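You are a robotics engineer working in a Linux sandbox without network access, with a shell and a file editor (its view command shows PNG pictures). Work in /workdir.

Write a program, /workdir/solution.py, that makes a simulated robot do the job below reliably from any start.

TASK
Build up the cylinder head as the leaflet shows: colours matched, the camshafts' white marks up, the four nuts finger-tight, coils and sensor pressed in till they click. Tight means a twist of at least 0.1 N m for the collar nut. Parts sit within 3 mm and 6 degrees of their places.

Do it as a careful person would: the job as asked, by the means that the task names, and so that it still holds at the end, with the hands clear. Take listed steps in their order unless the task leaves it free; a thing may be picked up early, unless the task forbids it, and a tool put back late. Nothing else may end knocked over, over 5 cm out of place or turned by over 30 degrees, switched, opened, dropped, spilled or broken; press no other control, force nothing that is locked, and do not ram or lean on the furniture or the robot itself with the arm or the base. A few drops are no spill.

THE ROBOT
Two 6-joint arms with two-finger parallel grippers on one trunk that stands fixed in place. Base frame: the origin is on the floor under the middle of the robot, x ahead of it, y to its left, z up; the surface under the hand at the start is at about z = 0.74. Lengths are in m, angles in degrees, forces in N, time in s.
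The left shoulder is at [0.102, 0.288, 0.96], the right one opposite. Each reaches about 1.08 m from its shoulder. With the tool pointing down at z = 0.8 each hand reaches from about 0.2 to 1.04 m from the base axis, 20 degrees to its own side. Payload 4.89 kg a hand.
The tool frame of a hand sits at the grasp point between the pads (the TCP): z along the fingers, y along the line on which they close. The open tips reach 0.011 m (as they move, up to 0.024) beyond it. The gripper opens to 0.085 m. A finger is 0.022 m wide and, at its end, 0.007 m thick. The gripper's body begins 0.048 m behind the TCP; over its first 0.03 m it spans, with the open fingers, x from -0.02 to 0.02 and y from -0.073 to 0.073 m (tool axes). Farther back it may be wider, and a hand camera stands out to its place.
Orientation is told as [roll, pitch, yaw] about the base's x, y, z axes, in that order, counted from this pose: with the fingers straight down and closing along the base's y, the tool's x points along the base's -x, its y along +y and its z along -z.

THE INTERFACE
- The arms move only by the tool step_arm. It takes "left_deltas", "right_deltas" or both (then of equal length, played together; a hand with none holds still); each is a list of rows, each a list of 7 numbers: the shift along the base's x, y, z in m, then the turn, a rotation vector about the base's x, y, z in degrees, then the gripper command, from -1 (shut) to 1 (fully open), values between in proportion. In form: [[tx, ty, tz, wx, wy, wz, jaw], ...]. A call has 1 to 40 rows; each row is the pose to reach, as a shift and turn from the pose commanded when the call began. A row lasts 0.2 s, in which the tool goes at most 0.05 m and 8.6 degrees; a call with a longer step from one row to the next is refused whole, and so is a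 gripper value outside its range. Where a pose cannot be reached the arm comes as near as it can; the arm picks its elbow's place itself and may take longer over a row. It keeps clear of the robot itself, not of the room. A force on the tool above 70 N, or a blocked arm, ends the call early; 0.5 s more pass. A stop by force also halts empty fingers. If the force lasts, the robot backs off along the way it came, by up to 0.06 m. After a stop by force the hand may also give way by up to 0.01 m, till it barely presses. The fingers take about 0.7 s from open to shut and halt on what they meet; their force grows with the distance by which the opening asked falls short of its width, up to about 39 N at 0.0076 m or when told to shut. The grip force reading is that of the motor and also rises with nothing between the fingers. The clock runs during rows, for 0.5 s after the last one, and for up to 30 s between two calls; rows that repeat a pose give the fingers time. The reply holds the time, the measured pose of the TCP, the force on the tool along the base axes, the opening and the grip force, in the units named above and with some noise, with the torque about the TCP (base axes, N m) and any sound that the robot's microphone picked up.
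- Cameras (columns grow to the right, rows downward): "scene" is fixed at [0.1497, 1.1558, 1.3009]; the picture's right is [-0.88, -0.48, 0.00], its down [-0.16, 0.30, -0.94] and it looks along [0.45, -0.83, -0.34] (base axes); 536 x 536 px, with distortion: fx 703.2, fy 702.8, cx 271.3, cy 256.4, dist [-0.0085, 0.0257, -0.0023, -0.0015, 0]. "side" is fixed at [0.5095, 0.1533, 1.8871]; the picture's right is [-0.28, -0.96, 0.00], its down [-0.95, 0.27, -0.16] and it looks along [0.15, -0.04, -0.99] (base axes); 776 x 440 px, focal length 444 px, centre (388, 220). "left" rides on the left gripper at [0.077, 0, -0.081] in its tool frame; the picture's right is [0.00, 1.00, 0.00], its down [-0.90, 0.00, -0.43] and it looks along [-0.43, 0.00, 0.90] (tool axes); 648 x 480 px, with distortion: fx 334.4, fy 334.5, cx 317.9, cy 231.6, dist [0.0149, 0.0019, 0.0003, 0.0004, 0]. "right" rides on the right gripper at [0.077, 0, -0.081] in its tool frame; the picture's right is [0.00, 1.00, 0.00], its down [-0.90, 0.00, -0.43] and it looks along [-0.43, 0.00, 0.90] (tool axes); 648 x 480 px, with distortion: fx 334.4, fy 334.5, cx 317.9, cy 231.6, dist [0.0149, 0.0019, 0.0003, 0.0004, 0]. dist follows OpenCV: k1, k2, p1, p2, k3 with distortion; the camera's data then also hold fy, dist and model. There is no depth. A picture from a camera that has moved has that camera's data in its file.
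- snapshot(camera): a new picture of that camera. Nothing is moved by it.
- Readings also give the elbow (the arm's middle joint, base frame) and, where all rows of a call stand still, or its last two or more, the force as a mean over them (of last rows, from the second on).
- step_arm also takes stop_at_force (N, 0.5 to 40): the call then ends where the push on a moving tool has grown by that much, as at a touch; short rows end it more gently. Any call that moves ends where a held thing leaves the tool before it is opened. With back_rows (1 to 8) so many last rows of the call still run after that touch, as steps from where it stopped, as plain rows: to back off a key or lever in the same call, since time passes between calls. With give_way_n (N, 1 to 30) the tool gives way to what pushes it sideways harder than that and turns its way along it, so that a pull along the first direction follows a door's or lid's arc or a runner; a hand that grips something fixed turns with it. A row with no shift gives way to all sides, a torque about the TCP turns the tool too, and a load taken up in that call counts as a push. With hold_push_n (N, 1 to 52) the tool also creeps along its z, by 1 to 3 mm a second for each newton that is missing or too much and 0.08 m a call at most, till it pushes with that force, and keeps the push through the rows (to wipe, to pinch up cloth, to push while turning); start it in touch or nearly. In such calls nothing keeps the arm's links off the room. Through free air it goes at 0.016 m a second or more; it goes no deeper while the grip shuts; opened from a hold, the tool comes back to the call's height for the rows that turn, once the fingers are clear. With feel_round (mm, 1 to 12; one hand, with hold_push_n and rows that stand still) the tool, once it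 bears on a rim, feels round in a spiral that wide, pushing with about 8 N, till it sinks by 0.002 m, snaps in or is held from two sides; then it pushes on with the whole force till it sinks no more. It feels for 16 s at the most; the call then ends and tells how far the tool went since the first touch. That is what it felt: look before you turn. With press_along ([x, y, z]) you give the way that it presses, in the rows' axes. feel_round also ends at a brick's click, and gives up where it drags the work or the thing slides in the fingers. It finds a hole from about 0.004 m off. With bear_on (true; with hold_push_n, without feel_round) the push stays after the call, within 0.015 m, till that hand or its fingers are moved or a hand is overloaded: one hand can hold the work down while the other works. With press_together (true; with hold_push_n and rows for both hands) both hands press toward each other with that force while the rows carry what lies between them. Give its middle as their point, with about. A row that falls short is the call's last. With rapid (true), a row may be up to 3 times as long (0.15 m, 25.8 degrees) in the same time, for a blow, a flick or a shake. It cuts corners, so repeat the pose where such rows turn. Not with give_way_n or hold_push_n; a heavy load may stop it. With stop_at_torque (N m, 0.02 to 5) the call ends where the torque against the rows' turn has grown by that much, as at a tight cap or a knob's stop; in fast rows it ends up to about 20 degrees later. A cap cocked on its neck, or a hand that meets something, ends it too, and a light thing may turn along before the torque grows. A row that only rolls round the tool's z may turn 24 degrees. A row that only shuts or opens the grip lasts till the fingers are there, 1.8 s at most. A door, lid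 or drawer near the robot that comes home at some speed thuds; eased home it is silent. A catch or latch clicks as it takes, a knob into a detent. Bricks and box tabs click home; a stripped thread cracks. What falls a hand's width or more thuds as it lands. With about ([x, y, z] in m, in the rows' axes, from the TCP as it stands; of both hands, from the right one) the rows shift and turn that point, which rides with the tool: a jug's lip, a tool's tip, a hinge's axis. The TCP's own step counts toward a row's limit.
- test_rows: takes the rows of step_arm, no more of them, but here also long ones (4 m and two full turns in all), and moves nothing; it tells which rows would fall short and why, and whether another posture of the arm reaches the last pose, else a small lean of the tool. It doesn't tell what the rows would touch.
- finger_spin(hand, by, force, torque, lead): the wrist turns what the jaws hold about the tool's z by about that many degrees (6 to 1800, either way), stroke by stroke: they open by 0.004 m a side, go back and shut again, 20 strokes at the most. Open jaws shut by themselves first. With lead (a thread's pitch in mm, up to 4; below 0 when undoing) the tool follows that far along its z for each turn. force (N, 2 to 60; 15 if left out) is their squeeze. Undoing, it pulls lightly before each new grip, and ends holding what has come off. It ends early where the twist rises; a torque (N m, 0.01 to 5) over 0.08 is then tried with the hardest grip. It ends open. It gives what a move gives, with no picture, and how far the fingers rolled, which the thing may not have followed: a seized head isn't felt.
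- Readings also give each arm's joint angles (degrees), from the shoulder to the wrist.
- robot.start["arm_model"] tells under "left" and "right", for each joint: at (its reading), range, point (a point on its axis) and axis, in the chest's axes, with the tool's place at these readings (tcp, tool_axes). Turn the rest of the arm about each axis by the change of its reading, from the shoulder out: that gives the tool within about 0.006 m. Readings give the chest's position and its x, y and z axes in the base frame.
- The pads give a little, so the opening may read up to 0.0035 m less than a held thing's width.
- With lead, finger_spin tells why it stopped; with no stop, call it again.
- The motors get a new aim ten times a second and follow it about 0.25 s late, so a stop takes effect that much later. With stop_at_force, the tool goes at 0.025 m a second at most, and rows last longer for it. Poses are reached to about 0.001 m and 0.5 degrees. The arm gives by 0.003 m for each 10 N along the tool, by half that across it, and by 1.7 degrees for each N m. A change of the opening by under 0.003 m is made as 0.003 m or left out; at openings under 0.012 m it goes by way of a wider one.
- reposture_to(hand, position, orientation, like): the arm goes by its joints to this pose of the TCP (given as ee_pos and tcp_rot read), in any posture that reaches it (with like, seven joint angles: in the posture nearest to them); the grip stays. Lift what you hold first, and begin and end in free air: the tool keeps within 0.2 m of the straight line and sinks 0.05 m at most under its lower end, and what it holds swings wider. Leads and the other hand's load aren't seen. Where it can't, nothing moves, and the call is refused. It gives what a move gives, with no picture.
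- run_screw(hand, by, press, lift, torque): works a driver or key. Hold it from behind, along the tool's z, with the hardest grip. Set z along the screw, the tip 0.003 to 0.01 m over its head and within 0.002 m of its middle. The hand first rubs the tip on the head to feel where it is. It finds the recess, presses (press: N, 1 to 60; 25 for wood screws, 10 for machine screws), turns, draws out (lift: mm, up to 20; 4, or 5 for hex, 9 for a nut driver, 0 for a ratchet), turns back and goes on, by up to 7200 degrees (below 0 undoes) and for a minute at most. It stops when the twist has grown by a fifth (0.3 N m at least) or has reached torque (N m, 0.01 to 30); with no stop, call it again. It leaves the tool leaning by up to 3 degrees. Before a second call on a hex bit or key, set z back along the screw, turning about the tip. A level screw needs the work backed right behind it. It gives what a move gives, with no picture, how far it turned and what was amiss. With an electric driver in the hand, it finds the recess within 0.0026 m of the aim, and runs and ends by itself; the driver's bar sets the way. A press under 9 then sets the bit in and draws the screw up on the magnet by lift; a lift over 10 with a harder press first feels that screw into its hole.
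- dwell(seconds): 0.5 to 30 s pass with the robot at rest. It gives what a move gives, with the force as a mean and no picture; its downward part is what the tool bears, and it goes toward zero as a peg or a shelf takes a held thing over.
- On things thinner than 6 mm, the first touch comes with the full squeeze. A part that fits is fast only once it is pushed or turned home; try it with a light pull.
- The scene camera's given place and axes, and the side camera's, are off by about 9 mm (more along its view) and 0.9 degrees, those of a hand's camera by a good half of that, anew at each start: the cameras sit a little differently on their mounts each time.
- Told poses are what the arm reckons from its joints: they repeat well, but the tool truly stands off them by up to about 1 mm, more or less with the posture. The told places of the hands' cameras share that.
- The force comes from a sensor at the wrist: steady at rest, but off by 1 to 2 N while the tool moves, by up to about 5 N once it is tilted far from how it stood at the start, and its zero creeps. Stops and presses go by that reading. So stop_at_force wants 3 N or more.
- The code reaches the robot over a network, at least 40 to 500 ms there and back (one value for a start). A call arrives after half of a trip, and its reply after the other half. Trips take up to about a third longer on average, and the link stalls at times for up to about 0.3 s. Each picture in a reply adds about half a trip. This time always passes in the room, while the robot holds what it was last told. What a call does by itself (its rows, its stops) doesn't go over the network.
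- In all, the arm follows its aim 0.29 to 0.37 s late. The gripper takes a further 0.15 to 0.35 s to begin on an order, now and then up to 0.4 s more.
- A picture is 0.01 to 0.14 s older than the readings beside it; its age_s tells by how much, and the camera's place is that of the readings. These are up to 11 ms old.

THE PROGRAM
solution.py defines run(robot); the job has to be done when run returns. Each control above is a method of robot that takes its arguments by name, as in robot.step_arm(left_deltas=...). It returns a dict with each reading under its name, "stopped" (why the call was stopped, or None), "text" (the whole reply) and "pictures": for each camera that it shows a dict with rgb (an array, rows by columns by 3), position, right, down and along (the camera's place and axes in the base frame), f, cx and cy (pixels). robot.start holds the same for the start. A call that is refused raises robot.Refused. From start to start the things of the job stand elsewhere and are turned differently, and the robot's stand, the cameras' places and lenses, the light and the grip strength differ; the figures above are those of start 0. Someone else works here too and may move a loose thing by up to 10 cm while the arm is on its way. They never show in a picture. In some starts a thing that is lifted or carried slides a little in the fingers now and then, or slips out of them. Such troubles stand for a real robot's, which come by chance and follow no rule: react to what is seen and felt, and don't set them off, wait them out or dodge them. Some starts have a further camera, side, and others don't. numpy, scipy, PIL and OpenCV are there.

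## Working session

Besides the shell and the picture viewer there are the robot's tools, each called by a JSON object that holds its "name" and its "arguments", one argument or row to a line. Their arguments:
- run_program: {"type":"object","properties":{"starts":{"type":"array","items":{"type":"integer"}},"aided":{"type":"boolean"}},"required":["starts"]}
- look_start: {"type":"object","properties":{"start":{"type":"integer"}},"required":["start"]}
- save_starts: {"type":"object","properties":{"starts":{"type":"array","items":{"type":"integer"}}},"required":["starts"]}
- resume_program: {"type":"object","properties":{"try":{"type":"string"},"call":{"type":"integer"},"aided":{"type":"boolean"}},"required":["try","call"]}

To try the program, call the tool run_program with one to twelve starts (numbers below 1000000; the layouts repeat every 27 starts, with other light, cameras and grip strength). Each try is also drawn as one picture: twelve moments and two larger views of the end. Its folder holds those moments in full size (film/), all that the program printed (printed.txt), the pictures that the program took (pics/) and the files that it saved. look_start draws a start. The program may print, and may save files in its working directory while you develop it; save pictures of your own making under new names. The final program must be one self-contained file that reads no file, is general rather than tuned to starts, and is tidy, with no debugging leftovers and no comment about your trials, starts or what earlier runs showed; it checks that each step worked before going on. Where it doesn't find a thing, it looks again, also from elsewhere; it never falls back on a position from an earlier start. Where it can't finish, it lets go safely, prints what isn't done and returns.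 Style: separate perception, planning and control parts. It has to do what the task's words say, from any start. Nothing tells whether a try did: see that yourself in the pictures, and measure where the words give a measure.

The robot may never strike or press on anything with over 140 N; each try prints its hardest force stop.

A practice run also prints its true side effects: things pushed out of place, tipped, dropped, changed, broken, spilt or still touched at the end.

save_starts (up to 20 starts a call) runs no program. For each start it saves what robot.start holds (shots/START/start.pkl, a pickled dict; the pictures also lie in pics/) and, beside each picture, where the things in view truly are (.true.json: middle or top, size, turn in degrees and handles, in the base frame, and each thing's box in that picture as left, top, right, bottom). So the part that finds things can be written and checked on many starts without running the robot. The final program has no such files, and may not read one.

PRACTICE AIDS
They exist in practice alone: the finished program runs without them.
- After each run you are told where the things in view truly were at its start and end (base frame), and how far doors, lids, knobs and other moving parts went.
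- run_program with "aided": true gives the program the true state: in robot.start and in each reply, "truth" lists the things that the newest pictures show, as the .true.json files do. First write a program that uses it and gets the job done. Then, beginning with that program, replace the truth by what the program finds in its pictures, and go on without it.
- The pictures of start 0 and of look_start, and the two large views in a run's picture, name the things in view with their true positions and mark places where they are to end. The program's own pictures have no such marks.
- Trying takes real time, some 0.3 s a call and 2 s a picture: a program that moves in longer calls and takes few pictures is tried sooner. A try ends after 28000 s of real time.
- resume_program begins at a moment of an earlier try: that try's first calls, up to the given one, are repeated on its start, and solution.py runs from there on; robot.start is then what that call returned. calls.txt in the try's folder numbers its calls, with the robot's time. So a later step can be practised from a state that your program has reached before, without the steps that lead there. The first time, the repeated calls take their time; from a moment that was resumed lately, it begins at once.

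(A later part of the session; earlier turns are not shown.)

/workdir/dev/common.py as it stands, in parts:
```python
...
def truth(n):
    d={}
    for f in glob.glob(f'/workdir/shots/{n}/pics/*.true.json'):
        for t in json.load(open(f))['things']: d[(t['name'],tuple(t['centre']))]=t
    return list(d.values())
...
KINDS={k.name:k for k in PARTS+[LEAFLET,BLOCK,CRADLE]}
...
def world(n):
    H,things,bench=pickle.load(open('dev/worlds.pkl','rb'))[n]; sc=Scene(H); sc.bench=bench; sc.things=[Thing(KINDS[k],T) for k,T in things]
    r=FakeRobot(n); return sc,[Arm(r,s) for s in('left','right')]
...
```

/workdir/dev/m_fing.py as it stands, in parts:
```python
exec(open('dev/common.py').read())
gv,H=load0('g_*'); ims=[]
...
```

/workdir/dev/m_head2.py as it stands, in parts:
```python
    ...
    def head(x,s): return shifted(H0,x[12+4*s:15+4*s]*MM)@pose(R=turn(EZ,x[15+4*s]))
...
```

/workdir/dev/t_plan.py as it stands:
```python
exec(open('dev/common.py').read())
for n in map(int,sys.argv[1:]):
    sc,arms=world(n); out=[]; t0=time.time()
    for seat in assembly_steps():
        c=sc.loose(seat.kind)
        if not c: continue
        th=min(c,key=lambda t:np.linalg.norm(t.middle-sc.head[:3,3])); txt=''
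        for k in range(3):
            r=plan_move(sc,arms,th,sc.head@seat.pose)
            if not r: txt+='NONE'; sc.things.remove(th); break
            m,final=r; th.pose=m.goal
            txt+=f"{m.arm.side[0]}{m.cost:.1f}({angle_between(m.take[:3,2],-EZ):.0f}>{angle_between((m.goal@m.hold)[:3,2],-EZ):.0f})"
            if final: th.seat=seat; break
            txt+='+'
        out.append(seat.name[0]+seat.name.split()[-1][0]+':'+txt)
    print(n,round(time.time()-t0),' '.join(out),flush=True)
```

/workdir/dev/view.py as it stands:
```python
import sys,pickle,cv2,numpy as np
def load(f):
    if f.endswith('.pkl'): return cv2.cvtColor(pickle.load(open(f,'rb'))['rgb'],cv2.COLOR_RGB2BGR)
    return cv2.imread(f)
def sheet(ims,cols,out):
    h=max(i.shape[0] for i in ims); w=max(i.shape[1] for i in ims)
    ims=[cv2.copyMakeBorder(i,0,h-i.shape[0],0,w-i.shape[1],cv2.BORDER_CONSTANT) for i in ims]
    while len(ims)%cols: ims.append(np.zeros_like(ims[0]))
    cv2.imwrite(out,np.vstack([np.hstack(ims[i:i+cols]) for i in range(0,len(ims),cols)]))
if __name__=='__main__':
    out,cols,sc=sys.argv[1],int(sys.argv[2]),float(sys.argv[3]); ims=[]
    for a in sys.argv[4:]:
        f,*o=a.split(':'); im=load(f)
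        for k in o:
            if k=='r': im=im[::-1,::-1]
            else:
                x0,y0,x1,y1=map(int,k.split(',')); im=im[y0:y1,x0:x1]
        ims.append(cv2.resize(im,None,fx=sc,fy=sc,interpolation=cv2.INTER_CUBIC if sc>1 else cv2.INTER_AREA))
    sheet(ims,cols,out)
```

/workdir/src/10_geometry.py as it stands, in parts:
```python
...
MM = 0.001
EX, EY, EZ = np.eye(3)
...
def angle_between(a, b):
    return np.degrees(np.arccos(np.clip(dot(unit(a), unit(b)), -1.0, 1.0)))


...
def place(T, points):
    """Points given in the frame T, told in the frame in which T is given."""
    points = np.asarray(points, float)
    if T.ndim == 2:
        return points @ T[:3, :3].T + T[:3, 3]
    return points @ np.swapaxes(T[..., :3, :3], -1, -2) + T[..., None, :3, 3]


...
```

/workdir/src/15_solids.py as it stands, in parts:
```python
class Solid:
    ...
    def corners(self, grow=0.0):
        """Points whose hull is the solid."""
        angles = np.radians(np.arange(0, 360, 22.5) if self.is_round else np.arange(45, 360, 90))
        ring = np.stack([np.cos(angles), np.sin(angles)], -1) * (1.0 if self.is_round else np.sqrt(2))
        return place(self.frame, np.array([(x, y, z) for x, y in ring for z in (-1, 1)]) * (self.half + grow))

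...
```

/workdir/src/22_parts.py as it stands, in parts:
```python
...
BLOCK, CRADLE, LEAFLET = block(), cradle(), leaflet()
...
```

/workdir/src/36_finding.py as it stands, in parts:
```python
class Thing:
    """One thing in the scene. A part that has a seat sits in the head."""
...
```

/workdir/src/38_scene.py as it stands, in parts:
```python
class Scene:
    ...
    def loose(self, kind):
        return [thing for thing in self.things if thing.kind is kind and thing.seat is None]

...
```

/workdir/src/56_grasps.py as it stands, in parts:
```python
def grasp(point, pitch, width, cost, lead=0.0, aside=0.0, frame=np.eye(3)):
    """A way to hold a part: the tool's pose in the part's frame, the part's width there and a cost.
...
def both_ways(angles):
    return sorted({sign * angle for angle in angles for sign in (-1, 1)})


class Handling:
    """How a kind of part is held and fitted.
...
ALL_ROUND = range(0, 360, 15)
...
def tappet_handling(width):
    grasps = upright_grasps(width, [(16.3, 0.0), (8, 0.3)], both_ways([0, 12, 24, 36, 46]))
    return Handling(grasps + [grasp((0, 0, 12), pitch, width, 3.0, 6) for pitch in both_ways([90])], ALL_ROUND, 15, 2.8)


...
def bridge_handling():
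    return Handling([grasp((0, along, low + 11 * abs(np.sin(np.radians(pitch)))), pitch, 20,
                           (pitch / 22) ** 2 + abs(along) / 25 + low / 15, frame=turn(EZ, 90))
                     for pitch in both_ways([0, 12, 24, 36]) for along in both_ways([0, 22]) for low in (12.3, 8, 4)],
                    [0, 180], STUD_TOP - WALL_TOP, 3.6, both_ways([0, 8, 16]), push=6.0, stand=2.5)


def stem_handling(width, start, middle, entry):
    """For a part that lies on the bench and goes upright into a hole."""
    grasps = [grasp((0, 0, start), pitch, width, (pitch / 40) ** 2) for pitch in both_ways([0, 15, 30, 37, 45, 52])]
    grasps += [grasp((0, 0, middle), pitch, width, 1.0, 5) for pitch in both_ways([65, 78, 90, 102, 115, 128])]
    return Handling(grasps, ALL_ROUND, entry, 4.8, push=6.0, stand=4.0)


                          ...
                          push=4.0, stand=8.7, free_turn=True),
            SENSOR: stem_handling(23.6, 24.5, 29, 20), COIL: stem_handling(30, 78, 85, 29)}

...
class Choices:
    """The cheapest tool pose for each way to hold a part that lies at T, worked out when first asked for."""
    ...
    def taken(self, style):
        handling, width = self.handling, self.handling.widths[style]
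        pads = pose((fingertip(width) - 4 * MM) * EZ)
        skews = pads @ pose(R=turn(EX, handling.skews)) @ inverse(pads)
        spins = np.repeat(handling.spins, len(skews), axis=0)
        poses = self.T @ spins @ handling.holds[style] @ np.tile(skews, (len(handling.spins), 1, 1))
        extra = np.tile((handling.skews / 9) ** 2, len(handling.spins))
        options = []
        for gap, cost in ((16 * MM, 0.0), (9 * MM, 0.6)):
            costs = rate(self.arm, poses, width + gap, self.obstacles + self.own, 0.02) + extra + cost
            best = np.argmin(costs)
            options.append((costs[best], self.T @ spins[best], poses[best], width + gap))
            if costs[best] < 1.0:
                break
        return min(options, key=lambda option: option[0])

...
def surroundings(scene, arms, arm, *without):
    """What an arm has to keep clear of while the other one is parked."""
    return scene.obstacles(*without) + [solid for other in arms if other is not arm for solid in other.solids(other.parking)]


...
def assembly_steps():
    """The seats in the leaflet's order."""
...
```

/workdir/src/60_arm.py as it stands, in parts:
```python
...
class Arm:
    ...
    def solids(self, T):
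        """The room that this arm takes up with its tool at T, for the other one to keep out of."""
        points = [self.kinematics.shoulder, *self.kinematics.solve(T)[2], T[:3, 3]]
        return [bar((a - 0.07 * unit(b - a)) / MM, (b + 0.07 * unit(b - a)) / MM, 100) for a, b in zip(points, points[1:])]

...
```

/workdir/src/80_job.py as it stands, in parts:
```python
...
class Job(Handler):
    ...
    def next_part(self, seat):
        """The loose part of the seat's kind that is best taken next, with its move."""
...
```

{"name": "run_program", "arguments": {
  "starts": [19,20,21,22,23,24,26]
}}

```text
start 19: the program ran to its end; ended at 122 s after 45 calls; force stops 0; side effects: none; picture: runs/013_start19/film.png
truly, at the start (base frame, m): red-dot tappet middle [0.751, 0.247, 0.752], turned 63.0 degrees; red-dot tappet middle [0.722, 0.151, 0.752], turned -73.0 degrees; red-dot tappet middle [0.709, -0.038, 0.752], turned -90.0 degrees; red-dot tappet middle [0.682, -0.111, 0.752], turned -58.0 degrees; red-band camshaft middle [0.867, 0.246, 0.771], turned -88.0 degrees; blue-dot tappet middle [0.698, 0.045, 0.752], turned 65.0 degrees; blue-dot tappet middle [0.687, 0.208, 0.752], turned -178.0 degrees; blue-dot tappet middle [0.745, 0.337, 0.752], turned -53.0 degrees; blue-dot tappet middle [0.671, -0.206, 0.752], turned 174.0 degrees; blue-band camshaft middle [0.939, 0.249, 0.771], turned -88.0 degrees; bearing bridge middle [0.971, -0.005, 0.75], turned -121.0 degrees; bearing bridge middle [0.785, -0.412, 0.75], turned 85.0 degrees; collar nut middle [0.756, -0.178, 0.747], turned -3.0 degrees; collar nut middle [0.687, -0.466, 0.747], turned 41.0 degrees; collar nut middle [0.757, -0.269, 0.747], turned -21.0 degrees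; collar nut middle [0.717, -0.26, 0.747], turned 63.0 degrees
truly, at the end (base frame, m): red-dot tappet middle [0.751, 0.247, 0.752], turned 63.0 degrees; red-dot tappet middle [0.722, 0.151, 0.752], turned -73.0 degrees; red-dot tappet middle [0.709, -0.038, 0.752], turned -90.0 degrees; red-dot tappet middle [0.682, -0.111, 0.752], turned -58.0 degrees; red-band camshaft middle [0.867, 0.246, 0.771], turned -88.0 degrees; blue-dot tappet middle [0.698, 0.045, 0.752], turned 65.0 degrees; blue-dot tappet middle [0.687, 0.208, 0.752], turned -178.0 degrees; blue-dot tappet middle [0.745, 0.337, 0.752], turned -53.0 degrees; blue-dot tappet middle [0.671, -0.206, 0.752], turned 174.0 degrees; blue-band camshaft middle [0.939, 0.249, 0.771], turned -88.0 degrees; bearing bridge middle [0.971, -0.005, 0.75], turned -121.0 degrees; bearing bridge middle [0.785, -0.412, 0.75], turned 85.0 degrees; collar nut middle [0.756, -0.178, 0.747], turned -3.0 degrees; collar nut middle [0.687, -0.466, 0.747], turned 41.0 degrees; collar nut middle [0.757, -0.269, 0.747], turned -21.0 degrees; collar nut middle [0.717, -0.26, 0.747], turned 63.0 degrees
SystemExit: stop

start 20: the program ran to its end; ended at 105 s after 45 calls; force stops 0; side effects: none; picture: runs/013_start20/film.png
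truly, at the start (base frame, m): red-dot tappet middle [0.722, 0.322, 0.752], turned -168.0 degrees; red-dot tappet middle [0.649, 0.094, 0.752], turned -90.0 degrees; red-dot tappet middle [0.76, 0.274, 0.752], turned -130.0 degrees; red-dot tappet middle [0.679, 0.027, 0.752], turned -5.0 degrees; red-band camshaft middle [0.907, 0.216, 0.771], turned -72.0 degrees; blue-dot tappet middle [0.793, 0.154, 0.752], turned -25.0 degrees; blue-dot tappet middle [0.717, 0.373, 0.752], turned -106.0 degrees; blue-dot tappet middle [0.947, -0.021, 0.752], turned 51.0 degrees; blue-dot tappet middle [0.717, 0.182, 0.752], turned 87.0 degrees; blue-band camshaft middle [0.976, 0.238, 0.771], turned -72.0 degrees; bearing bridge middle [0.768, -0.171, 0.75], turned -91.0 degrees; bearing bridge middle [0.977, -0.193, 0.75], turned -145.0 degrees; collar nut middle [0.695, 0.137, 0.747], turned 15.0 degrees; collar nut middle [0.658, -0.146, 0.747], turned 104.0 degrees; collar nut middle [0.706, -0.39, 0.747], turned -156.0 degrees; collar nut middle [0.709, -0.079, 0.747], turned -173.0 degrees
truly, at the end (base frame, m): red-dot tappet middle [0.722, 0.322, 0.752], turned -168.0 degrees; red-dot tappet middle [0.649, 0.094, 0.752], turned -90.0 degrees; red-dot tappet middle [0.76, 0.274, 0.752], turned -130.0 degrees; red-dot tappet middle [0.679, 0.027, 0.752], turned -5.0 degrees; red-band camshaft middle [0.907, 0.216, 0.771], turned -72.0 degrees; blue-dot tappet middle [0.793, 0.154, 0.752], turned -25.0 degrees; blue-dot tappet middle [0.717, 0.373, 0.752], turned -106.0 degrees; blue-dot tappet middle [0.947, -0.021, 0.752], turned 51.0 degrees; blue-dot tappet middle [0.717, 0.182, 0.752], turned 87.0 degrees; blue-band camshaft middle [0.976, 0.238, 0.771],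 turned -72.0 degrees; bearing bridge middle [0.768, -0.171, 0.75], turned -91.0 degrees; bearing bridge middle [0.977, -0.193, 0.75], turned -145.0 degrees; collar nut middle [0.695, 0.137, 0.747], turned 15.0 degrees; collar nut middle [0.658, -0.146, 0.747], turned 104.0 degrees; collar nut middle [0.706, -0.39, 0.747], turned -156.0 degrees; collar nut middle [0.709, -0.079, 0.747], turned -173.0 degrees
SystemExit: stop

start 21: the program ran to its end; ended at 107 s after 47 calls; force stops 0; side effects: none; picture: runs/013_start21/film.png
truly, at the start (base frame, m): red-dot tappet middle [0.644, 0.053, 0.752], turned 111.0 degrees; red-dot tappet middle [0.999, 0.161, 0.752], turned -172.0 degrees; red-dot tappet middle [1.001, 0.09, 0.752], turned 64.0 degrees; red-dot tappet middle [0.735, 0.133, 0.752], turned 174.0 degrees; red-band camshaft middle [0.854, 0.192, 0.771], turned -90.0 degrees; blue-dot tappet middle [0.975, -0.037, 0.752], turned -69.0 degrees; blue-dot tappet middle [0.668, 0.169, 0.752], turned -175.0 degrees; blue-dot tappet middle [0.737, 0.219, 0.752], turned 97.0 degrees; blue-dot tappet middle [0.745, 0.294, 0.752], turned -100.0 degrees; blue-band camshaft middle [0.926, 0.192, 0.771], turned -90.0 degrees; bearing bridge middle [0.793, -0.524, 0.75], turned 36.0 degrees; bearing bridge middle [0.868, -0.268, 0.75], turned 141.0 degrees; collar nut middle [0.754, -0.262, 0.747], turned -158.0 degrees; collar nut middle [0.971, -0.371, 0.747], turned 65.0 degrees; collar nut middle [0.629, -0.129, 0.747], turned -59.0 degrees; collar nut middle [1.028, -0.361, 0.747], turned 174.0 degrees
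truly, at the end (base frame, m): red-dot tappet middle [0.644, 0.053, 0.752], turned 111.0 degrees; red-dot tappet middle [0.999, 0.161, 0.752], turned -172.0 degrees; red-dot tappet middle [1.001, 0.09, 0.752], turned 64.0 degrees; red-dot tappet middle [0.735, 0.133, 0.752], turned 174.0 degrees; red-band camshaft middle [0.854, 0.192, 0.771], turned -90.0 degrees; blue-dot tappet middle [0.975, -0.037, 0.752], turned -69.0 degrees; blue-dot tappet middle [0.668, 0.169, 0.752], turned -175.0 degrees; blue-dot tappet middle [0.737, 0.219, 0.752], turned 97.0 degrees; blue-dot tappet middle [0.745, 0.294, 0.752], turned -100.0 degrees; blue-band camshaft middle [0.926, 0.192, 0.771], turned -90.0 degrees; bearing bridge middle [0.793, -0.524, 0.75], turned 36.0 degrees; bearing bridge middle [0.868, -0.268, 0.75], turned 141.0 degrees; collar nut middle [0.754, -0.262, 0.747], turned -158.0 degrees; collar nut middle [0.971, -0.371, 0.747], turned 65.0 degrees; collar nut middle [0.629, -0.129, 0.747], turned -59.0 degrees; collar nut middle [1.028, -0.361, 0.747], turned 174.0 degrees
SystemExit: stop

start 22: the program ran to its end; ended at 96 s after 44 calls; force stops 0; side effects: none; picture: runs/013_start22/film.png
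truly, at the start (base frame, m): red-dot tappet middle [0.588, 0.263, 0.752], turned 27.0 degrees; red-dot tappet middle [0.563, 0.035, 0.752], turned -119.0 degrees; red-dot tappet middle [0.541, 0.314, 0.752], turned 17.0 degrees; red-dot tappet middle [0.58, 0.402, 0.752], turned -95.0 degrees; red-band camshaft middle [0.778, 0.303, 0.771], turned -104.0 degrees; blue-dot tappet middle [0.605, 0.209, 0.752], turned -113.0 degrees; blue-dot tappet middle [0.661, 0.215, 0.752], turned -49.0 degrees; blue-dot tappet middle [0.644, 0.294, 0.752], turned -88.0 degrees; blue-dot tappet middle [0.552, 0.093, 0.752], turned -107.0 degrees; blue-band camshaft middle [0.9, 0.242, 0.759], turned 81.0 degrees; bearing bridge middle [0.86, -0.033, 0.75], turned -158.0 degrees; bearing bridge middle [0.906, -0.35, 0.75], turned -179.0 degrees; collar nut middle [0.676, -0.368, 0.747], turned -135.0 degrees; collar nut middle [0.567, -0.385, 0.747], turned 25.0 degrees; collar nut middle [0.879, -0.186, 0.747], turned -73.0 degrees; collar nut middle [0.763, -0.39, 0.747], turned 128.0 degrees
truly, at the end (base frame, m): red-dot tappet middle [0.588, 0.263, 0.752], turned 27.0 degrees; red-dot tappet middle [0.563, 0.035, 0.752], turned -119.0 degrees; red-dot tappet middle [0.541, 0.314, 0.752], turned 17.0 degrees; red-dot tappet middle [0.58, 0.402, 0.752], turned -95.0 degrees; red-band camshaft middle [0.778, 0.303, 0.771], turned -104.0 degrees; blue-dot tappet middle [0.605, 0.209, 0.752], turned -113.0 degrees; blue-dot tappet middle [0.661, 0.215, 0.752], turned -49.0 degrees; blue-dot tappet middle [0.644, 0.294, 0.752], turned -88.0 degrees; blue-dot tappet middle [0.552, 0.093, 0.752], turned -107.0 degrees; blue-band camshaft middle [0.9, 0.242, 0.759], turned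 81.0 degrees; bearing bridge middle [0.86, -0.033, 0.75], turned -158.0 degrees; bearing bridge middle [0.906, -0.35, 0.75], turned -179.0 degrees; collar nut middle [0.676, -0.368, 0.747], turned -135.0 degrees; collar nut middle [0.567, -0.385, 0.747], turned 25.0 degrees; collar nut middle [0.879, -0.186, 0.747], turned -73.0 degrees; collar nut middle [0.763, -0.39, 0.747], turned 128.0 degrees
SystemExit: stop

start 23: the program ran to its end; ended at 162 s after 61 calls; force stops 0; side effects: none; picture: runs/013_start23/film.png
truly, at the start (base frame, m): red-dot tappet middle [0.666, 0.254, 0.752], turned -42.0 degrees; red-dot tappet middle [0.732, 0.269, 0.752], turned -85.0 degrees; red-dot tappet middle [0.927, 0.094, 0.752], turned 24.0 degrees; red-dot tappet middle [0.665, 0.162, 0.752], turned 2.0 degrees; red-band camshaft middle [0.855, 0.301, 0.771], turned -96.0 degrees; blue-dot tappet middle [0.629, 0.395, 0.752], turned -7.0 degrees; blue-dot tappet middle [0.629, -0.015, 0.752], turned -124.0 degrees; blue-dot tappet middle [0.754, 0.408, 0.752], turned 40.0 degrees; blue-dot tappet middle [0.835, -0.158, 0.752], turned -75.0 degrees; blue-band camshaft middle [0.927, 0.293, 0.771], turned -96.0 degrees; bearing bridge middle [0.729, -0.407, 0.75], turned -56.0 degrees; bearing bridge middle [0.947, -0.099, 0.75], turned 147.0 degrees; collar nut middle [0.737, -0.185, 0.747], turned 14.0 degrees; collar nut middle [0.87, -0.234, 0.747], turned 118.0 degrees; collar nut middle [0.702, 0.076, 0.747], turned 32.0 degrees; collar nut middle [0.706, -0.294, 0.747], turned -166.0 degrees
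truly, at the end (base frame, m): red-dot tappet middle [0.666, 0.254, 0.752], turned -42.0 degrees; red-dot tappet middle [0.732, 0.269, 0.752], turned -85.0 degrees; red-dot tappet middle [0.927, 0.094, 0.752], turned 24.0 degrees; red-dot tappet middle [0.665, 0.162, 0.752], turned 2.0 degrees; red-band camshaft middle [0.855, 0.301, 0.771], turned -96.0 degrees; blue-dot tappet middle [0.629, 0.395, 0.752], turned -7.0 degrees; blue-dot tappet middle [0.629, -0.015, 0.752], turned -124.0 degrees; blue-dot tappet middle [0.754, 0.408, 0.752], turned 40.0 degrees; blue-dot tappet middle [0.835, -0.158, 0.752], turned -75.0 degrees; blue-band camshaft middle [0.927, 0.293, 0.771], turned -96.0 degrees; bearing bridge middle [0.729, -0.407, 0.75], turned -56.0 degrees; bearing bridge middle [0.947, -0.099, 0.75], turned 147.0 degrees; collar nut middle [0.737, -0.185, 0.747], turned 14.0 degrees; collar nut middle [0.87, -0.234, 0.747], turned 118.0 degrees; collar nut middle [0.702, 0.076, 0.747], turned 32.0 degrees; collar nut middle [0.706, -0.294, 0.747], turned -166.0 degrees
SystemExit: stop

start 24: the program ran to its end; ended at 102 s after 42 calls; force stops 0; side effects: none; picture: runs/013_start24/film.png
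truly, at the start (base frame, m): red-dot tappet middle [0.591, 0.11, 0.752], turned 178.0 degrees; red-dot tappet middle [0.561, 0.257, 0.752], turned -144.0 degrees; red-dot tappet middle [0.608, -0.27, 0.752], turned 178.0 degrees; red-dot tappet middle [0.538, 0.021, 0.752], turned 39.0 degrees; red-band camshaft middle [0.751, 0.15, 0.771], turned -91.0 degrees; blue-dot tappet middle [0.566, -0.089, 0.752], turned -39.0 degrees; blue-dot tappet middle [0.655, 0.059, 0.752], turned -72.0 degrees; blue-dot tappet middle [0.531, -0.038, 0.752], turned -176.0 degrees; blue-dot tappet middle [0.556, -0.26, 0.752], turned -89.0 degrees; blue-band camshaft middle [0.899, 0.071, 0.759], turned -87.0 degrees; bearing bridge middle [0.844, -0.344, 0.75], turned -70.0 degrees; bearing bridge middle [0.854, -0.136, 0.75], turned -175.0 degrees; collar nut middle [0.533, -0.448, 0.747], turned -56.0 degrees; collar nut middle [0.618, -0.484, 0.747], turned -126.0 degrees; collar nut middle [0.741, -0.34, 0.747], turned 154.0 degrees; collar nut middle [0.655, -0.292, 0.747], turned -93.0 degrees
truly, at the end (base frame, m): red-dot tappet middle [0.591, 0.11, 0.752], turned 178.0 degrees; red-dot tappet middle [0.561, 0.257, 0.752], turned -144.0 degrees; red-dot tappet middle [0.608, -0.27, 0.752], turned 178.0 degrees; red-dot tappet middle [0.538, 0.021, 0.752], turned 39.0 degrees; red-band camshaft middle [0.751, 0.15, 0.771], turned -91.0 degrees; blue-dot tappet middle [0.566, -0.089, 0.752], turned -39.0 degrees; blue-dot tappet middle [0.655, 0.059, 0.752], turned -72.0 degrees; blue-dot tappet middle [0.531, -0.038, 0.752], turned -176.0 degrees; blue-dot tappet middle [0.556, -0.26, 0.752], turned -89.0 degrees; blue-band camshaft middle [0.899, 0.071, 0.759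], turned -87.0 degrees; bearing bridge middle [0.844, -0.344, 0.75], turned -70.0 degrees; bearing bridge middle [0.854, -0.136, 0.75], turned -175.0 degrees; collar nut middle [0.533, -0.448, 0.747], turned -56.0 degrees; collar nut middle [0.618, -0.484, 0.747], turned -126.0 degrees; collar nut middle [0.741, -0.34, 0.747], turned 154.0 degrees; collar nut middle [0.655, -0.292, 0.747], turned -93.0 degrees
SystemExit: stop

start 26: the program ran to its end; ended at 118 s after 44 calls; force stops 0; side effects: none; picture: runs/013_start26/film.png
truly, at the start (base frame, m): red-dot tappet middle [0.503, 0.147, 0.752], turned -74.0 degrees; red-dot tappet middle [0.646, 0.148, 0.752], turned -150.0 degrees; red-dot tappet middle [0.489, 0.203, 0.752], turned 82.0 degrees; red-dot tappet middle [0.488, 0.004, 0.752], turned -44.0 degrees; red-band camshaft middle [0.746, 0.24, 0.771], turned -94.0 degrees; blue-dot tappet middle [0.573, 0.265, 0.752], turned 75.0 degrees; blue-dot tappet middle [0.804, 0.056, 0.752], turned -129.0 degrees; blue-dot tappet middle [0.515, 0.335, 0.752], turned -72.0 degrees; blue-dot tappet middle [0.613, 0.348, 0.752], turned 50.0 degrees; blue-band camshaft middle [0.818, 0.235, 0.771], turned -94.0 degrees; bearing bridge middle [0.803, -0.132, 0.75], turned 177.0 degrees; bearing bridge middle [0.554, -0.008, 0.75], turned -16.0 degrees; collar nut middle [0.849, 0.001, 0.747], turned -18.0 degrees; collar nut middle [0.789, -0.444, 0.747], turned 178.0 degrees; collar nut middle [0.854, -0.421, 0.747], turned 33.0 degrees; collar nut middle [0.501, -0.273, 0.747], turned -36.0 degrees
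truly, at the end (base frame, m): red-dot tappet middle [0.503, 0.147, 0.752], turned -74.0 degrees; red-dot tappet middle [0.646, 0.148, 0.752], turned -150.0 degrees; red-dot tappet middle [0.489, 0.203, 0.752], turned 82.0 degrees; red-dot tappet middle [0.488, 0.004, 0.752], turned -44.0 degrees; red-band camshaft middle [0.746, 0.24, 0.771], turned -94.0 degrees; blue-dot tappet middle [0.573, 0.265, 0.752], turned 75.0 degrees; blue-dot tappet middle [0.804, 0.056, 0.752], turned -129.0 degrees; blue-dot tappet middle [0.515, 0.335, 0.752], turned -72.0 degrees; blue-dot tappet middle [0.613, 0.348, 0.752], turned 50.0 degrees; blue-band camshaft middle [0.818, 0.235, 0.771], turned -94.0 degrees; bearing bridge middle [0.803, -0.132, 0.75], turned 177.0 degrees; bearing bridge middle [0.554, -0.008, 0.75], turned -16.0 degrees; collar nut middle [0.849, 0.001, 0.747], turned -18.0 degrees; collar nut middle [0.789, -0.444, 0.747], turned 178.0 degrees; collar nut middle [0.854, -0.421, 0.747], turned 33.0 degrees; collar nut middle [0.501, -0.273, 0.747], turned -36.0 degrees
SystemExit: stop
```

```bash
cd /workdir; grep -H 'found\|Error\|Trouble' runs/013_*/log.txt | cut -c1-120
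cat > dev/add_worlds.py <<'E'
import pickle,glob,sys
W=pickle.load(open('dev/worlds.pkl','rb'))
for f in sorted(sum((glob.glob(f'runs/{r}_start*/state_bluetappet1.pkl') for r in sys.argv[1:]),[])):
    n=int(f.split('start')[1].split('/')[0])%27; st=pickle.load(open(f,'rb')); W[n]=(st['head'],[(k,T) for k,T,s in st['things']],st['bench'])
pickle.dump(W,open('dev/worlds.pkl','wb')); print(sorted(W))
E
python3 dev/add_worlds.py 012 013; (python3 dev/t_plan.py 5 6 9 11 12 18 19 > /tmp/a.txt & python3 dev/t_plan.py 20 21 22 23 24 26 > /tmp/b.txt; wait); cat /tmp/a.txt /tmp/b.txt
```

```text
runs/013_start19/log.txt:[ 45  121.0] found all head [814.55 -25.14 805.37] [array([-0.27,  0.16, -0.45]), array([ 0.27,
runs/013_start20/log.txt:[ 45  105.2] found all head [814.87 -24.78 806.51] [array([-0.35,  0.81, -0.71]), array([ 0.35,
runs/013_start21/log.txt:[ 47  107.0] found all head [815.62 -74.84 806.56] [array([0.21, 0.38, 0.42]), array([-0.21, -0
runs/013_start22/log.txt:[ 44   95.9] found all head [715.08  25.42 806.09] [array([-0.27, -0.4 ,  0.07]), array([ 0.27,
runs/013_start23/log.txt:[ 61  162.1] found all head [815.38  24.48 806.05] [array([0.46, 0.01, 0.16]), array([-0.46, -0
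runs/013_start24/log.txt:[ 42  101.4] found all head [ 715.03 -125.09  805.54] [array([0.11, 0.05, 0.29]), array([-0.11,
runs/013_start26/log.txt:[ 44  117.3] found all head [664.95 -25.09 805.75] [array([-0.01, -0.35, -0.28]), array([0.01, 
[0, 1, 2, 3, 4, 5, 6, 7, 8, 9, 10, 11, 12, 13, 14, 15, 16, 17, 18, 19, 20, 21, 22, 23, 24, 25, 26]
5 8 b1:l0.5(0>0) b2:l0.5(0>0) b3:l1.5(12>12) b4:l0.4(0>0) r1:l1.0(0>0) r2:l0.5(0>0) r3:l0.4(0>0) r4:l0.4(0>0) bc:l2.4(17>17) rc:l2.2(16>16) b1:l0.5(1>0) b2:r2.3(8>0) n1:r0.1(0>0) n2:r0.2(0>0) n3:r0.0(0>0) n4:r0.8(0>0) ss:r2.4(15>0)+l3.2(60>30) c1:r3.3(49>37) c2:l3.1(58>30)
6 7 b1:l0.5(0>0) b2:l0.5(0>0) b3:l0.4(0>0) b4:l0.4(0>0) r1:l1.0(0>0) r2:l0.5(0>0) r3:l0.4(0>0) r4:l0.4(0>0) bc:l2.5(8>10) rc:l2.3(17>16) b1:l1.4(12>12) b2:r1.4(0>0) n1:l1.7(0>0) n2:r0.2(0>0) n3:r0.0(0>0) n4:r0.3(0>0) ss:l4.4(45>45) c1:l3.3(50>37) c2:r4.3(51>37)
9 8 b1:l0.5(0>0) b2:l0.5(0>0) b3:r0.8(0>0) b4:l0.4(0>0) r1:l0.6(0>0) r2:l0.5(0>0) r3:l0.4(0>0) r4:l0.4(0>0) bc:l2.3(17>16) rc:l2.2(16>16) b1:l2.5(7>0) b2:r1.3(0>0) n1:l0.6(0>0) n2:r0.2(0>0) n3:r1.0(12>12)+l0.0(0>0) n4:r2.8(24>24)+l0.0(0>0) ss:l2.2(15>0)+l3.1(60>30) c1:r4.7(23>65) c2:r2.9(58>30)
11 10 b1:l0.6(0>0) b2:l0.5(0>0) b3:l0.5(0>0) b4:l0.4(0>0) r1:l1.2(0>0) r2:l0.9(0>0) r3:l1.4(12>12) r4:l1.3(12>12) bc:l2.3(16>16) rc:l2.3(16>16) b1:r1.6(8>0) b2:r1.3(0>0) n1:l0.0(0>0) n2:l0.3(0>0) n3:l0.0(0>0) n4:NONE ss:l3.7(60>30) c1:r1.4(4>3)+l3.1(56>30) c2:l1.4(3>3)+l2.7(56>30)
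12 10 b1:r1.5(12>12) b2:l2.2(24>24)+l0.8(0>0) b3:l1.4(12>12) b4:l1.4(12>12) r1:l1.7(12>12) r2:l0.5(0>0) r3:l0.4(0>0) r4:l0.4(0>0) bc:l3.0(11>11) rc:l2.2(15>16) b1:l1.8(8>0) b2:r2.1(12>12) n1:NONE n2:r0.3(0>0) n3:r0.0(0>0) n4:l0.0(0>0) ss:l3.8(52>37) c1:r1.8(2>3)+l2.9(56>30) c2:r1.9(15>3)+l2.9(56>30)
18 10 b1:l0.6(0>0) b2:r1.5(12>12) b3:r0.4(0>0) b4:r0.4(0>0) r1:l0.5(0>0) r2:r0.5(0>0) r3:l0.4(0>0) r4:l0.4(0>0) bc:l0.7(0>5)+r2.1(17>16) rc:l2.2(16>16) b1:r1.5(0>0) b2:r1.3(0>0) n1:r0.1(0>0) n2:r0.3(0>0) n3:l3.1(24>24)+l0.1(0>0) n4:r0.9(0>0) ss:r3.7(55>37) c1:r4.4(43>45) c2:r2.0(16>15)+l2.7(56>30)
19 12 b1:l0.5(0>0) b2:r0.5(0>0) b3:l0.7(0>0) b4:l1.3(12>12) r1:l0.7(0>0) r2:l0.5(0>0) r3:l0.4(0>0) r4:l0.4(0>0) bc:l0.8(0>5)+r3.3(7>5) rc:l2.2(15>16) b1:l4.3(24>24)+l0.5(0>0) b2:r2.3(8>0) n1:l1.6(0>0) n2:r0.2(0>0) n3:r0.1(0>0) n4:r0.9(12>12)+l0.1(0>0) ss:r4.3(46>45) c1:r3.0(28>28)+r2.9(56>30) c2:r1.9(15>3)+r2.9(56>30)
20 17 b1:r1.9(12>12) b2:l1.7(12>12) b3:l0.7(0>0) b4:l1.4(12>12) r1:l0.5(0>0) r2:l0.5(0>0) r3:l0.4(0>0) r4:l0.4(0>0) bc:l1.0(7>7)+r3.8(7>5) rc:l2.2(15>16) b1:l5.6(25>24)+l0.5(0>0) b2:r2.8(8>0) n1:l0.9(12>12)+l0.3(0>0) n2:r0.2(0>0) n3:l0.0(0>0) n4:NONE ss:r1.8(15>0)+l3.2(60>30) c1:l3.0(57>30) c2:r2.3(20>15)+r2.9(56>30)
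21 14 b1:r2.3(24>24)+l0.9(0>0) b2:r0.5(0>0) b3:l1.4(12>12) b4:l1.6(12>12) r1:l0.5(0>0) r2:r0.5(0>0) r3:l2.3(24>24)+l0.4(0>0) r4:l1.9(12>12) bc:l0.8(5>7)+r3.0(10>11) rc:l2.2(16>16) b1:r0.4(0>0) b2:r2.8(24>24)+r1.4(0>0) n1:NONE n2:r0.2(0>0) n3:r0.6(0>0) n4:r1.3(12>12)+r0.4(0>0) ss:r4.3(45>45) c1:l4.5(26>21)+l3.1(56>30) c2:r2.7(21>15)+l3.1(56>30)
22 8 b1:l0.5(0>0) b2:l0.5(0>0) b3:l0.4(0>0) b4:l0.4(0>0) r1:l0.5(0>0) r2:l0.5(0>0) r3:l0.4(0>0) r4:l0.4(0>0) bc:l2.3(17>16) rc:l2.2(14>16) b1:r0.8(0>0) b2:r2.3(12>12) n1:r0.5(0>0) n2:r1.0(12>12)+l0.2(0>0) n3:r1.5(12>12)+l0.0(0>0) n4:r0.3(0>0) ss:r4.2(44>45) c1:l3.1(57>30) c2:l1.4(3>3)+l2.7(56>30)
23 14 b1:l1.9(12>12) b2:r0.5(0>0) b3:l1.4(12>12) b4:l0.7(0>0) r1:NONE r2:l0.5(0>0) r3:l0.3(0>0) r4:l0.4(0>0) bc:l3.7(5>5) rc:l2.3(16>16) b1:r3.3(12>12)+l0.5(0>0) b2:r3.5(14>12) n1:NONE n2:r0.4(0>0) n3:r0.1(0>0) n4:r0.3(0>0) ss:l3.5(59>30) c1:NONE c2:r4.5(42>45)
24 10 b1:l0.5(0>0) b2:r0.5(0>0) b3:l0.4(0>0) b4:l0.7(0>0) r1:l0.6(0>0) r2:l0.5(0>0) r3:l0.4(0>0) r4:r0.4(0>0) bc:l3.6(10>7) rc:l2.2(16>16) b1:r1.3(0>0) b2:r1.3(0>0) n1:r0.2(0>0) n2:r0.3(0>0) n3:r0.1(0>0) n4:r0.4(0>0) ss:r1.5(1>0)+l3.2(60>30) c1:r2.1(15>3)+l2.7(56>30) c2:r1.8(16>3)+l2.7(56>30)
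26 11 b1:l0.5(0>0) b2:l0.5(0>0) b3:l1.4(12>12) b4:l0.4(0>0) r1:l0.5(0>0) r2:l0.5(0>0) r3:l0.4(0>0) r4:l0.4(0>0) bc:l2.3(19>16) rc:l2.2(13>16) b1:l4.7(14>12)+l0.5(0>0) b2:r1.9(0>0) n1:l0.2(0>0) n2:l0.2(0>0) n3:r1.1(12>12)+l0.1(0>0) n4:r0.9(12>12)+l0.1(0>0) ss:l3.3(61>30) c1:l4.2(42>45) c2:r2.5(28>28)+l2.7(56>30)
```

```bash
cd /workdir && cat > dev/t_plan.py <<'E'
exec(open('dev/common.py').read())
def topdown(sc,th,R=0.16,px=320,title=''):
    im=np.full((px,px,3),255,np.uint8); c=th.middle
    f=lambda P:np.int32(np.stack([px/2-(P[:,1]-c[1])/R*px/2,px/2-(P[:,0]-c[0])/R*px/2],-1))
    for s in sc.solids():
        cv2.polylines(im,[cv2.convexHull(f(s.corners()))],True,(0,0,0),1)
    for s in th.solids: cv2.fillConvexPoly(im,cv2.convexHull(f(s.corners())),(255,0,0))
    cv2.putText(im,title,(3,14),0,0.45,(0,0,255)); return im
for n in map(int,sys.argv[1:]):
    sc,arms=world(n); out=[]; t0=time.time()
    job=Job.__new__(Job); job.scene,job.arms,job.active=sc,arms,None
    for seat in assembly_steps():
        if not sc.loose(seat.kind): continue
        txt=''
        for k in range(5):
            try: th,m=job.next_part(seat)
            except Trouble:
                th=sc.loose(seat.kind)[0]; txt+='NONE'
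                cv2.imwrite(f'pics/none_{n:02d}_{seat.name.replace(" ","")}.png',topdown(sc,th,title=f'{n} {seat.name} {(th.middle*1000).round()}')[...,::-1])
                pickle.dump((sc.head,[(t.kind.name,t.pose,t.seat and t.seat.name) for t in sc.things],sc.bench,sc.things.index(th),n),open(f'/tmp/none_{n:02d}_{seat.name.replace(" ","")}.pkl','wb'))
                sc.things.remove(th); break
            final=th.kind is seat.kind and np.linalg.norm(m.goal[:3,3]-(sc.head@seat.pose)[:3,3])<1e-3; th.pose=m.goal
            txt+=('' if th.kind is seat.kind else f'[{th.kind.name}]')+f"{m.arm.side[0]}{m.cost:.1f}({angle_between(m.take[:3,2],-EZ):.0f}>{angle_between((m.goal@m.hold)[:3,2],-EZ):.0f})"
            if final: th.seat=seat; break
            txt+='+'
        if '+' in txt or 'NONE' in txt or m.cost>3.5: out.append(seat.name[0]+seat.name.split()[-1][0]+':'+txt)
    print(n,round(time.time()-t0),' '.join(out),flush=True)
E
rm -f pics/none_*; (python3 dev/t_plan.py 4 10 11 12 14 15 > /tmp/a.txt & python3 dev/t_plan.py 17 20 21 23 25 > /tmp/b.txt; wait); grep -o '^[0-9]* \|[a-z0-9]*:[^ ]*NONE' /tmp/a.txt /tmp/b.txt -h | tr '\n' ' '; python3 dev/view.py pics/n.png 5 1 pics/none_*
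```

```text
4  r4:NONE n1:NONE 10  b2:NONE n4:NONE 11  n4:NONE 12  n4:NONE 14  n4:NONE c2:NONE 15  b2:NONE 17  c2:NONE 20  n4:NONE 21  n1:NONE 23  r4:NONE n4:NONE c2:NONE 25  bc:NONE rc:NONE ss:NONE 
```

View /workdir/pics/n.png

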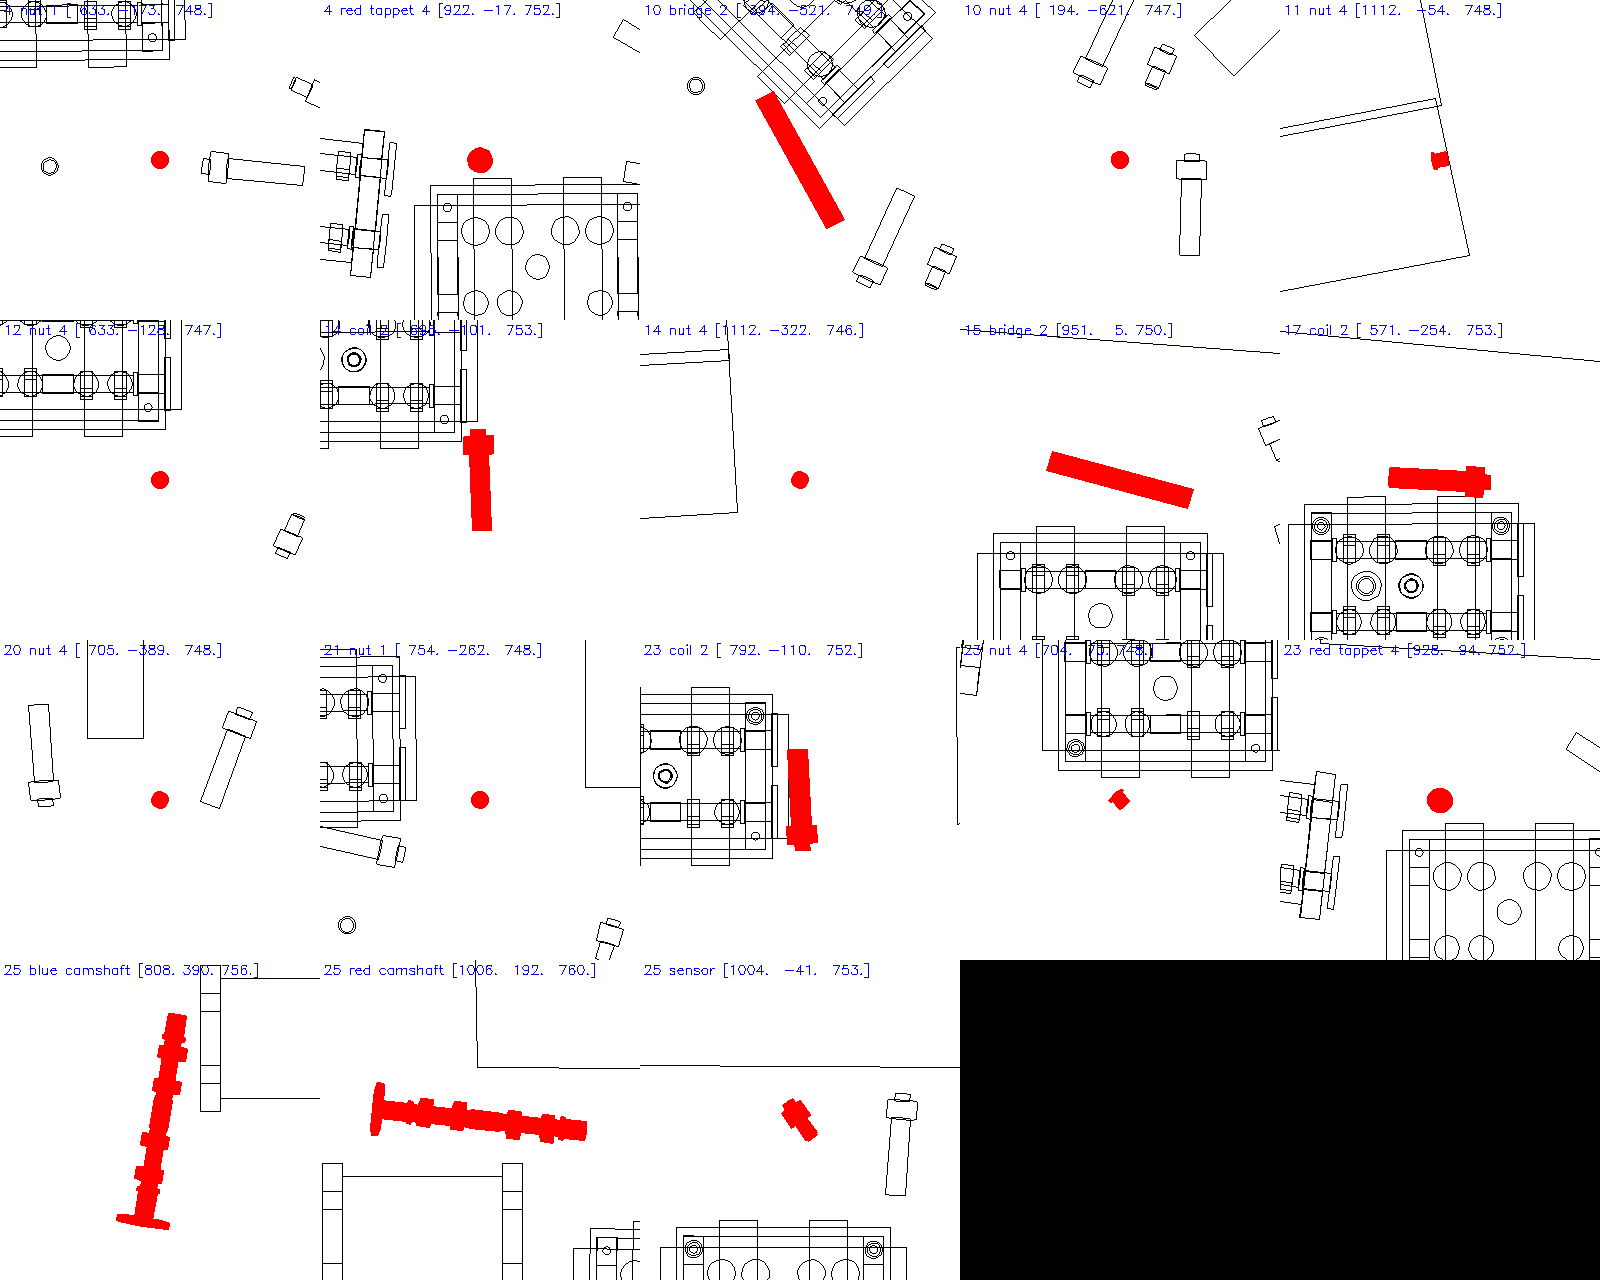

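```bash
cd /workdir && python3 - <<'E'
s=open('src/56_grasps.py').read()
s=s.replace('''    return Handling(grasps + [grasp((0, 0, 12), pitch, width, 3.0, 6) for pitch in both_ways([90])], ALL_ROUND, 15, 2.8)''',
'''    grasps += [grasp((0, 0, 17), pitch, width, 2.5, aside=aside) for pitch in both_ways([0, 6]) for aside in (-7, 0, 7)]
    grasps += [grasp((0, 0, 12), pitch, width, 3.0, 6) for pitch in both_ways([90])]
    return Handling(grasps, ALL_ROUND, 15, 2.8, both_ways([0, 10, 20]))''')
s=s.replace("for along in both_ways([0, 22]) for low in (12.3, 8, 4)]","for along in both_ways([0, 22, 45, 60]) for low in (12.3, 8, 4)]")
s=s.replace("(pitch / 22) ** 2 + abs(along) / 25 + low / 15","(pitch / 22) ** 2 + abs(along) / 25 + (along / 40) ** 4 + low / 15")
s=s.replace("def stem_handling(width, start, middle, entry):","def stem_handling(width, start, middle, entry, stem, along_stem):")
s=s.replace('''    return Handling(grasps, ALL_ROUND, entry, 4.8, push''','''    grasps += [grasp((0, 0, z), pitch, stem, 4.0 + 1 / lead, lead)
               for z in along_stem for pitch in both_ways([65, 90, 115]) for lead in (2, 4)]
    return Handling(grasps, ALL_ROUND, entry, 4.8, both_ways([0, 12, 24]), push''')
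s=s.replace("stem_handling(23.6, 24.5, 29, 20)","stem_handling(23.6, 24.5, 29, 20, 14, ())").replace("stem_handling(30, 78, 85, 29)","stem_handling(30, 78, 85, 29, 19.5, (12, 28, 45, 62))")
s=s.replace("((16 * MM, 0.0), (9 * MM, 0.6))","((16 * MM, 0.0), (9 * MM, 0.6), (5 * MM, 2.0))").replace("if costs[best] < 1.0:","if costs[best] < 1.0 + cost:")
open('src/56_grasps.py','w').write(s)
E
cat > dev/t_none.py <<'E'
exec(open('dev/common.py').read())
for f in sorted(glob.glob('/tmp/none_*.pkl')):
    if 'nut' in f or 'cam' in f: continue
    H,things,bench,i,n=pickle.load(open(f,'rb')); sc,arms=world(n); sc.things=[Thing(KINDS[k],T) for k,T,s in things]; th=sc.things[i]; t0=time.time(); o=[]
    for a in arms:
        c=Choices(a,th.kind,th.pose,surroundings(sc,arms,a,th),True); h=c.handling
        r=[(h.costs[s]+c[s][0],s) for s in range(len(h.costs))]; b=min(r)
        o.append((a.side,round(b[0],1),int(np.isfinite([x[0] for x in r]).sum()),h.costs[b[1]].round(1),round(angle_between(c[b[1]][2][:3,2],-EZ)),round((c[b[1]][3]-h.widths[b[1]])*1000)))
    print(f[10:-4],*[' '.join(map(str,x)) for x in o],round(time.time()-t0,1),sep=' | ')
E
python3 dev/t_none.py
```

```text
04_redtappet4 | left 8.4 3 2.5 21 16 | right 4.5 8 2.5 12 16 | 1.6
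10_bridge2 | left 12.0 2 6.9 39 16 | right inf 0 11.0 39 16 | 2.2
14_coil2 | left 4.4 42 4.2 3 16 | right 4.3 42 4.2 3 16 | 3.4
15_bridge2 | left inf 0 11.0 39 16 | right inf 0 11.0 39 16 | 2.6
17_coil2 | left 7.9 8 4.5 18 9 | right 7.9 8 4.5 18 9 | 5.5
23_coil2 | left inf 0 1.7 136 16 | right 7.3 3 4.5 30 9 | 4.4
23_redtappet4 | left 2.0 16 0.0 10 16 | right inf 0 4.4 49 16 | 1.5
25_sensor | left inf 0 1.7 137 16 | right 9.8 2 1.0 36 16 | 0.3
```

```bash
cd /workdir && sed -i 's/both_ways(\[0, 8, 16\]), push=6.0/both_ways([0, 8, 16, 24, 32]), push=6.0/' src/56_grasps.py && python3 dev/t_none.py | grep bridge; python3 - <<'E'
exec(open('dev/common.py').read())
W=pickle.load(open('dev/worlds.pkl','rb'))
for n in sorted(W):
    H,th,b=W[n]; tr=truth(n); o=[]
    for k,T in th:
        K=KINDS[k]
        if K in (LEAFLET,BLOCK,CRADLE): continue
        mid=place(T,K.middle); zs=[r[2,2] for r in K.rests[:K.usual]]
        d=[np.linalg.norm(mid[:2]-t['centre'][:2]) for t in tr if k.split()[-1] in t['name'] and k.split()[0] in t['name']]
        if min(abs(T[2,2]-z) for z in zs)>0.3 or (d and min(d)>0.004 and K.count==4 and len(d)==4): o.append(f"{k}{(mid*1000).round()} z{T[2,2]:.1f} d{min(d)*1000 if d else -1:.0f}")
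    miss=[K.name for K in KINDS.values() if sum(k==K.name for k,T in th)<K.count]
    if o or miss: print(n,o,miss)
E
```

```text
10_bridge2 | left 9.1 68 0.8 24 16 | right 15.7 8 1.1 34 16 | 5.7
15_bridge2 | left inf 0 11.0 47 16 | right inf 0 11.0 47 16 | 5.3
10 [] ['red tappet']
11 ['nut[1112.  -54.  748.] z-0.1 d576'] []
12 ['nut[ 633. -128.  747.] z-1.0 d1'] []
13 [] ['coil']
15 ['coil[ 794. -253.  791.] z1.0 d-1'] []
20 ['nut[ 705. -389.  748.] z-1.0 d1'] []
23 ['nut[704.  70. 748.] z-0.1 d6'] []
```

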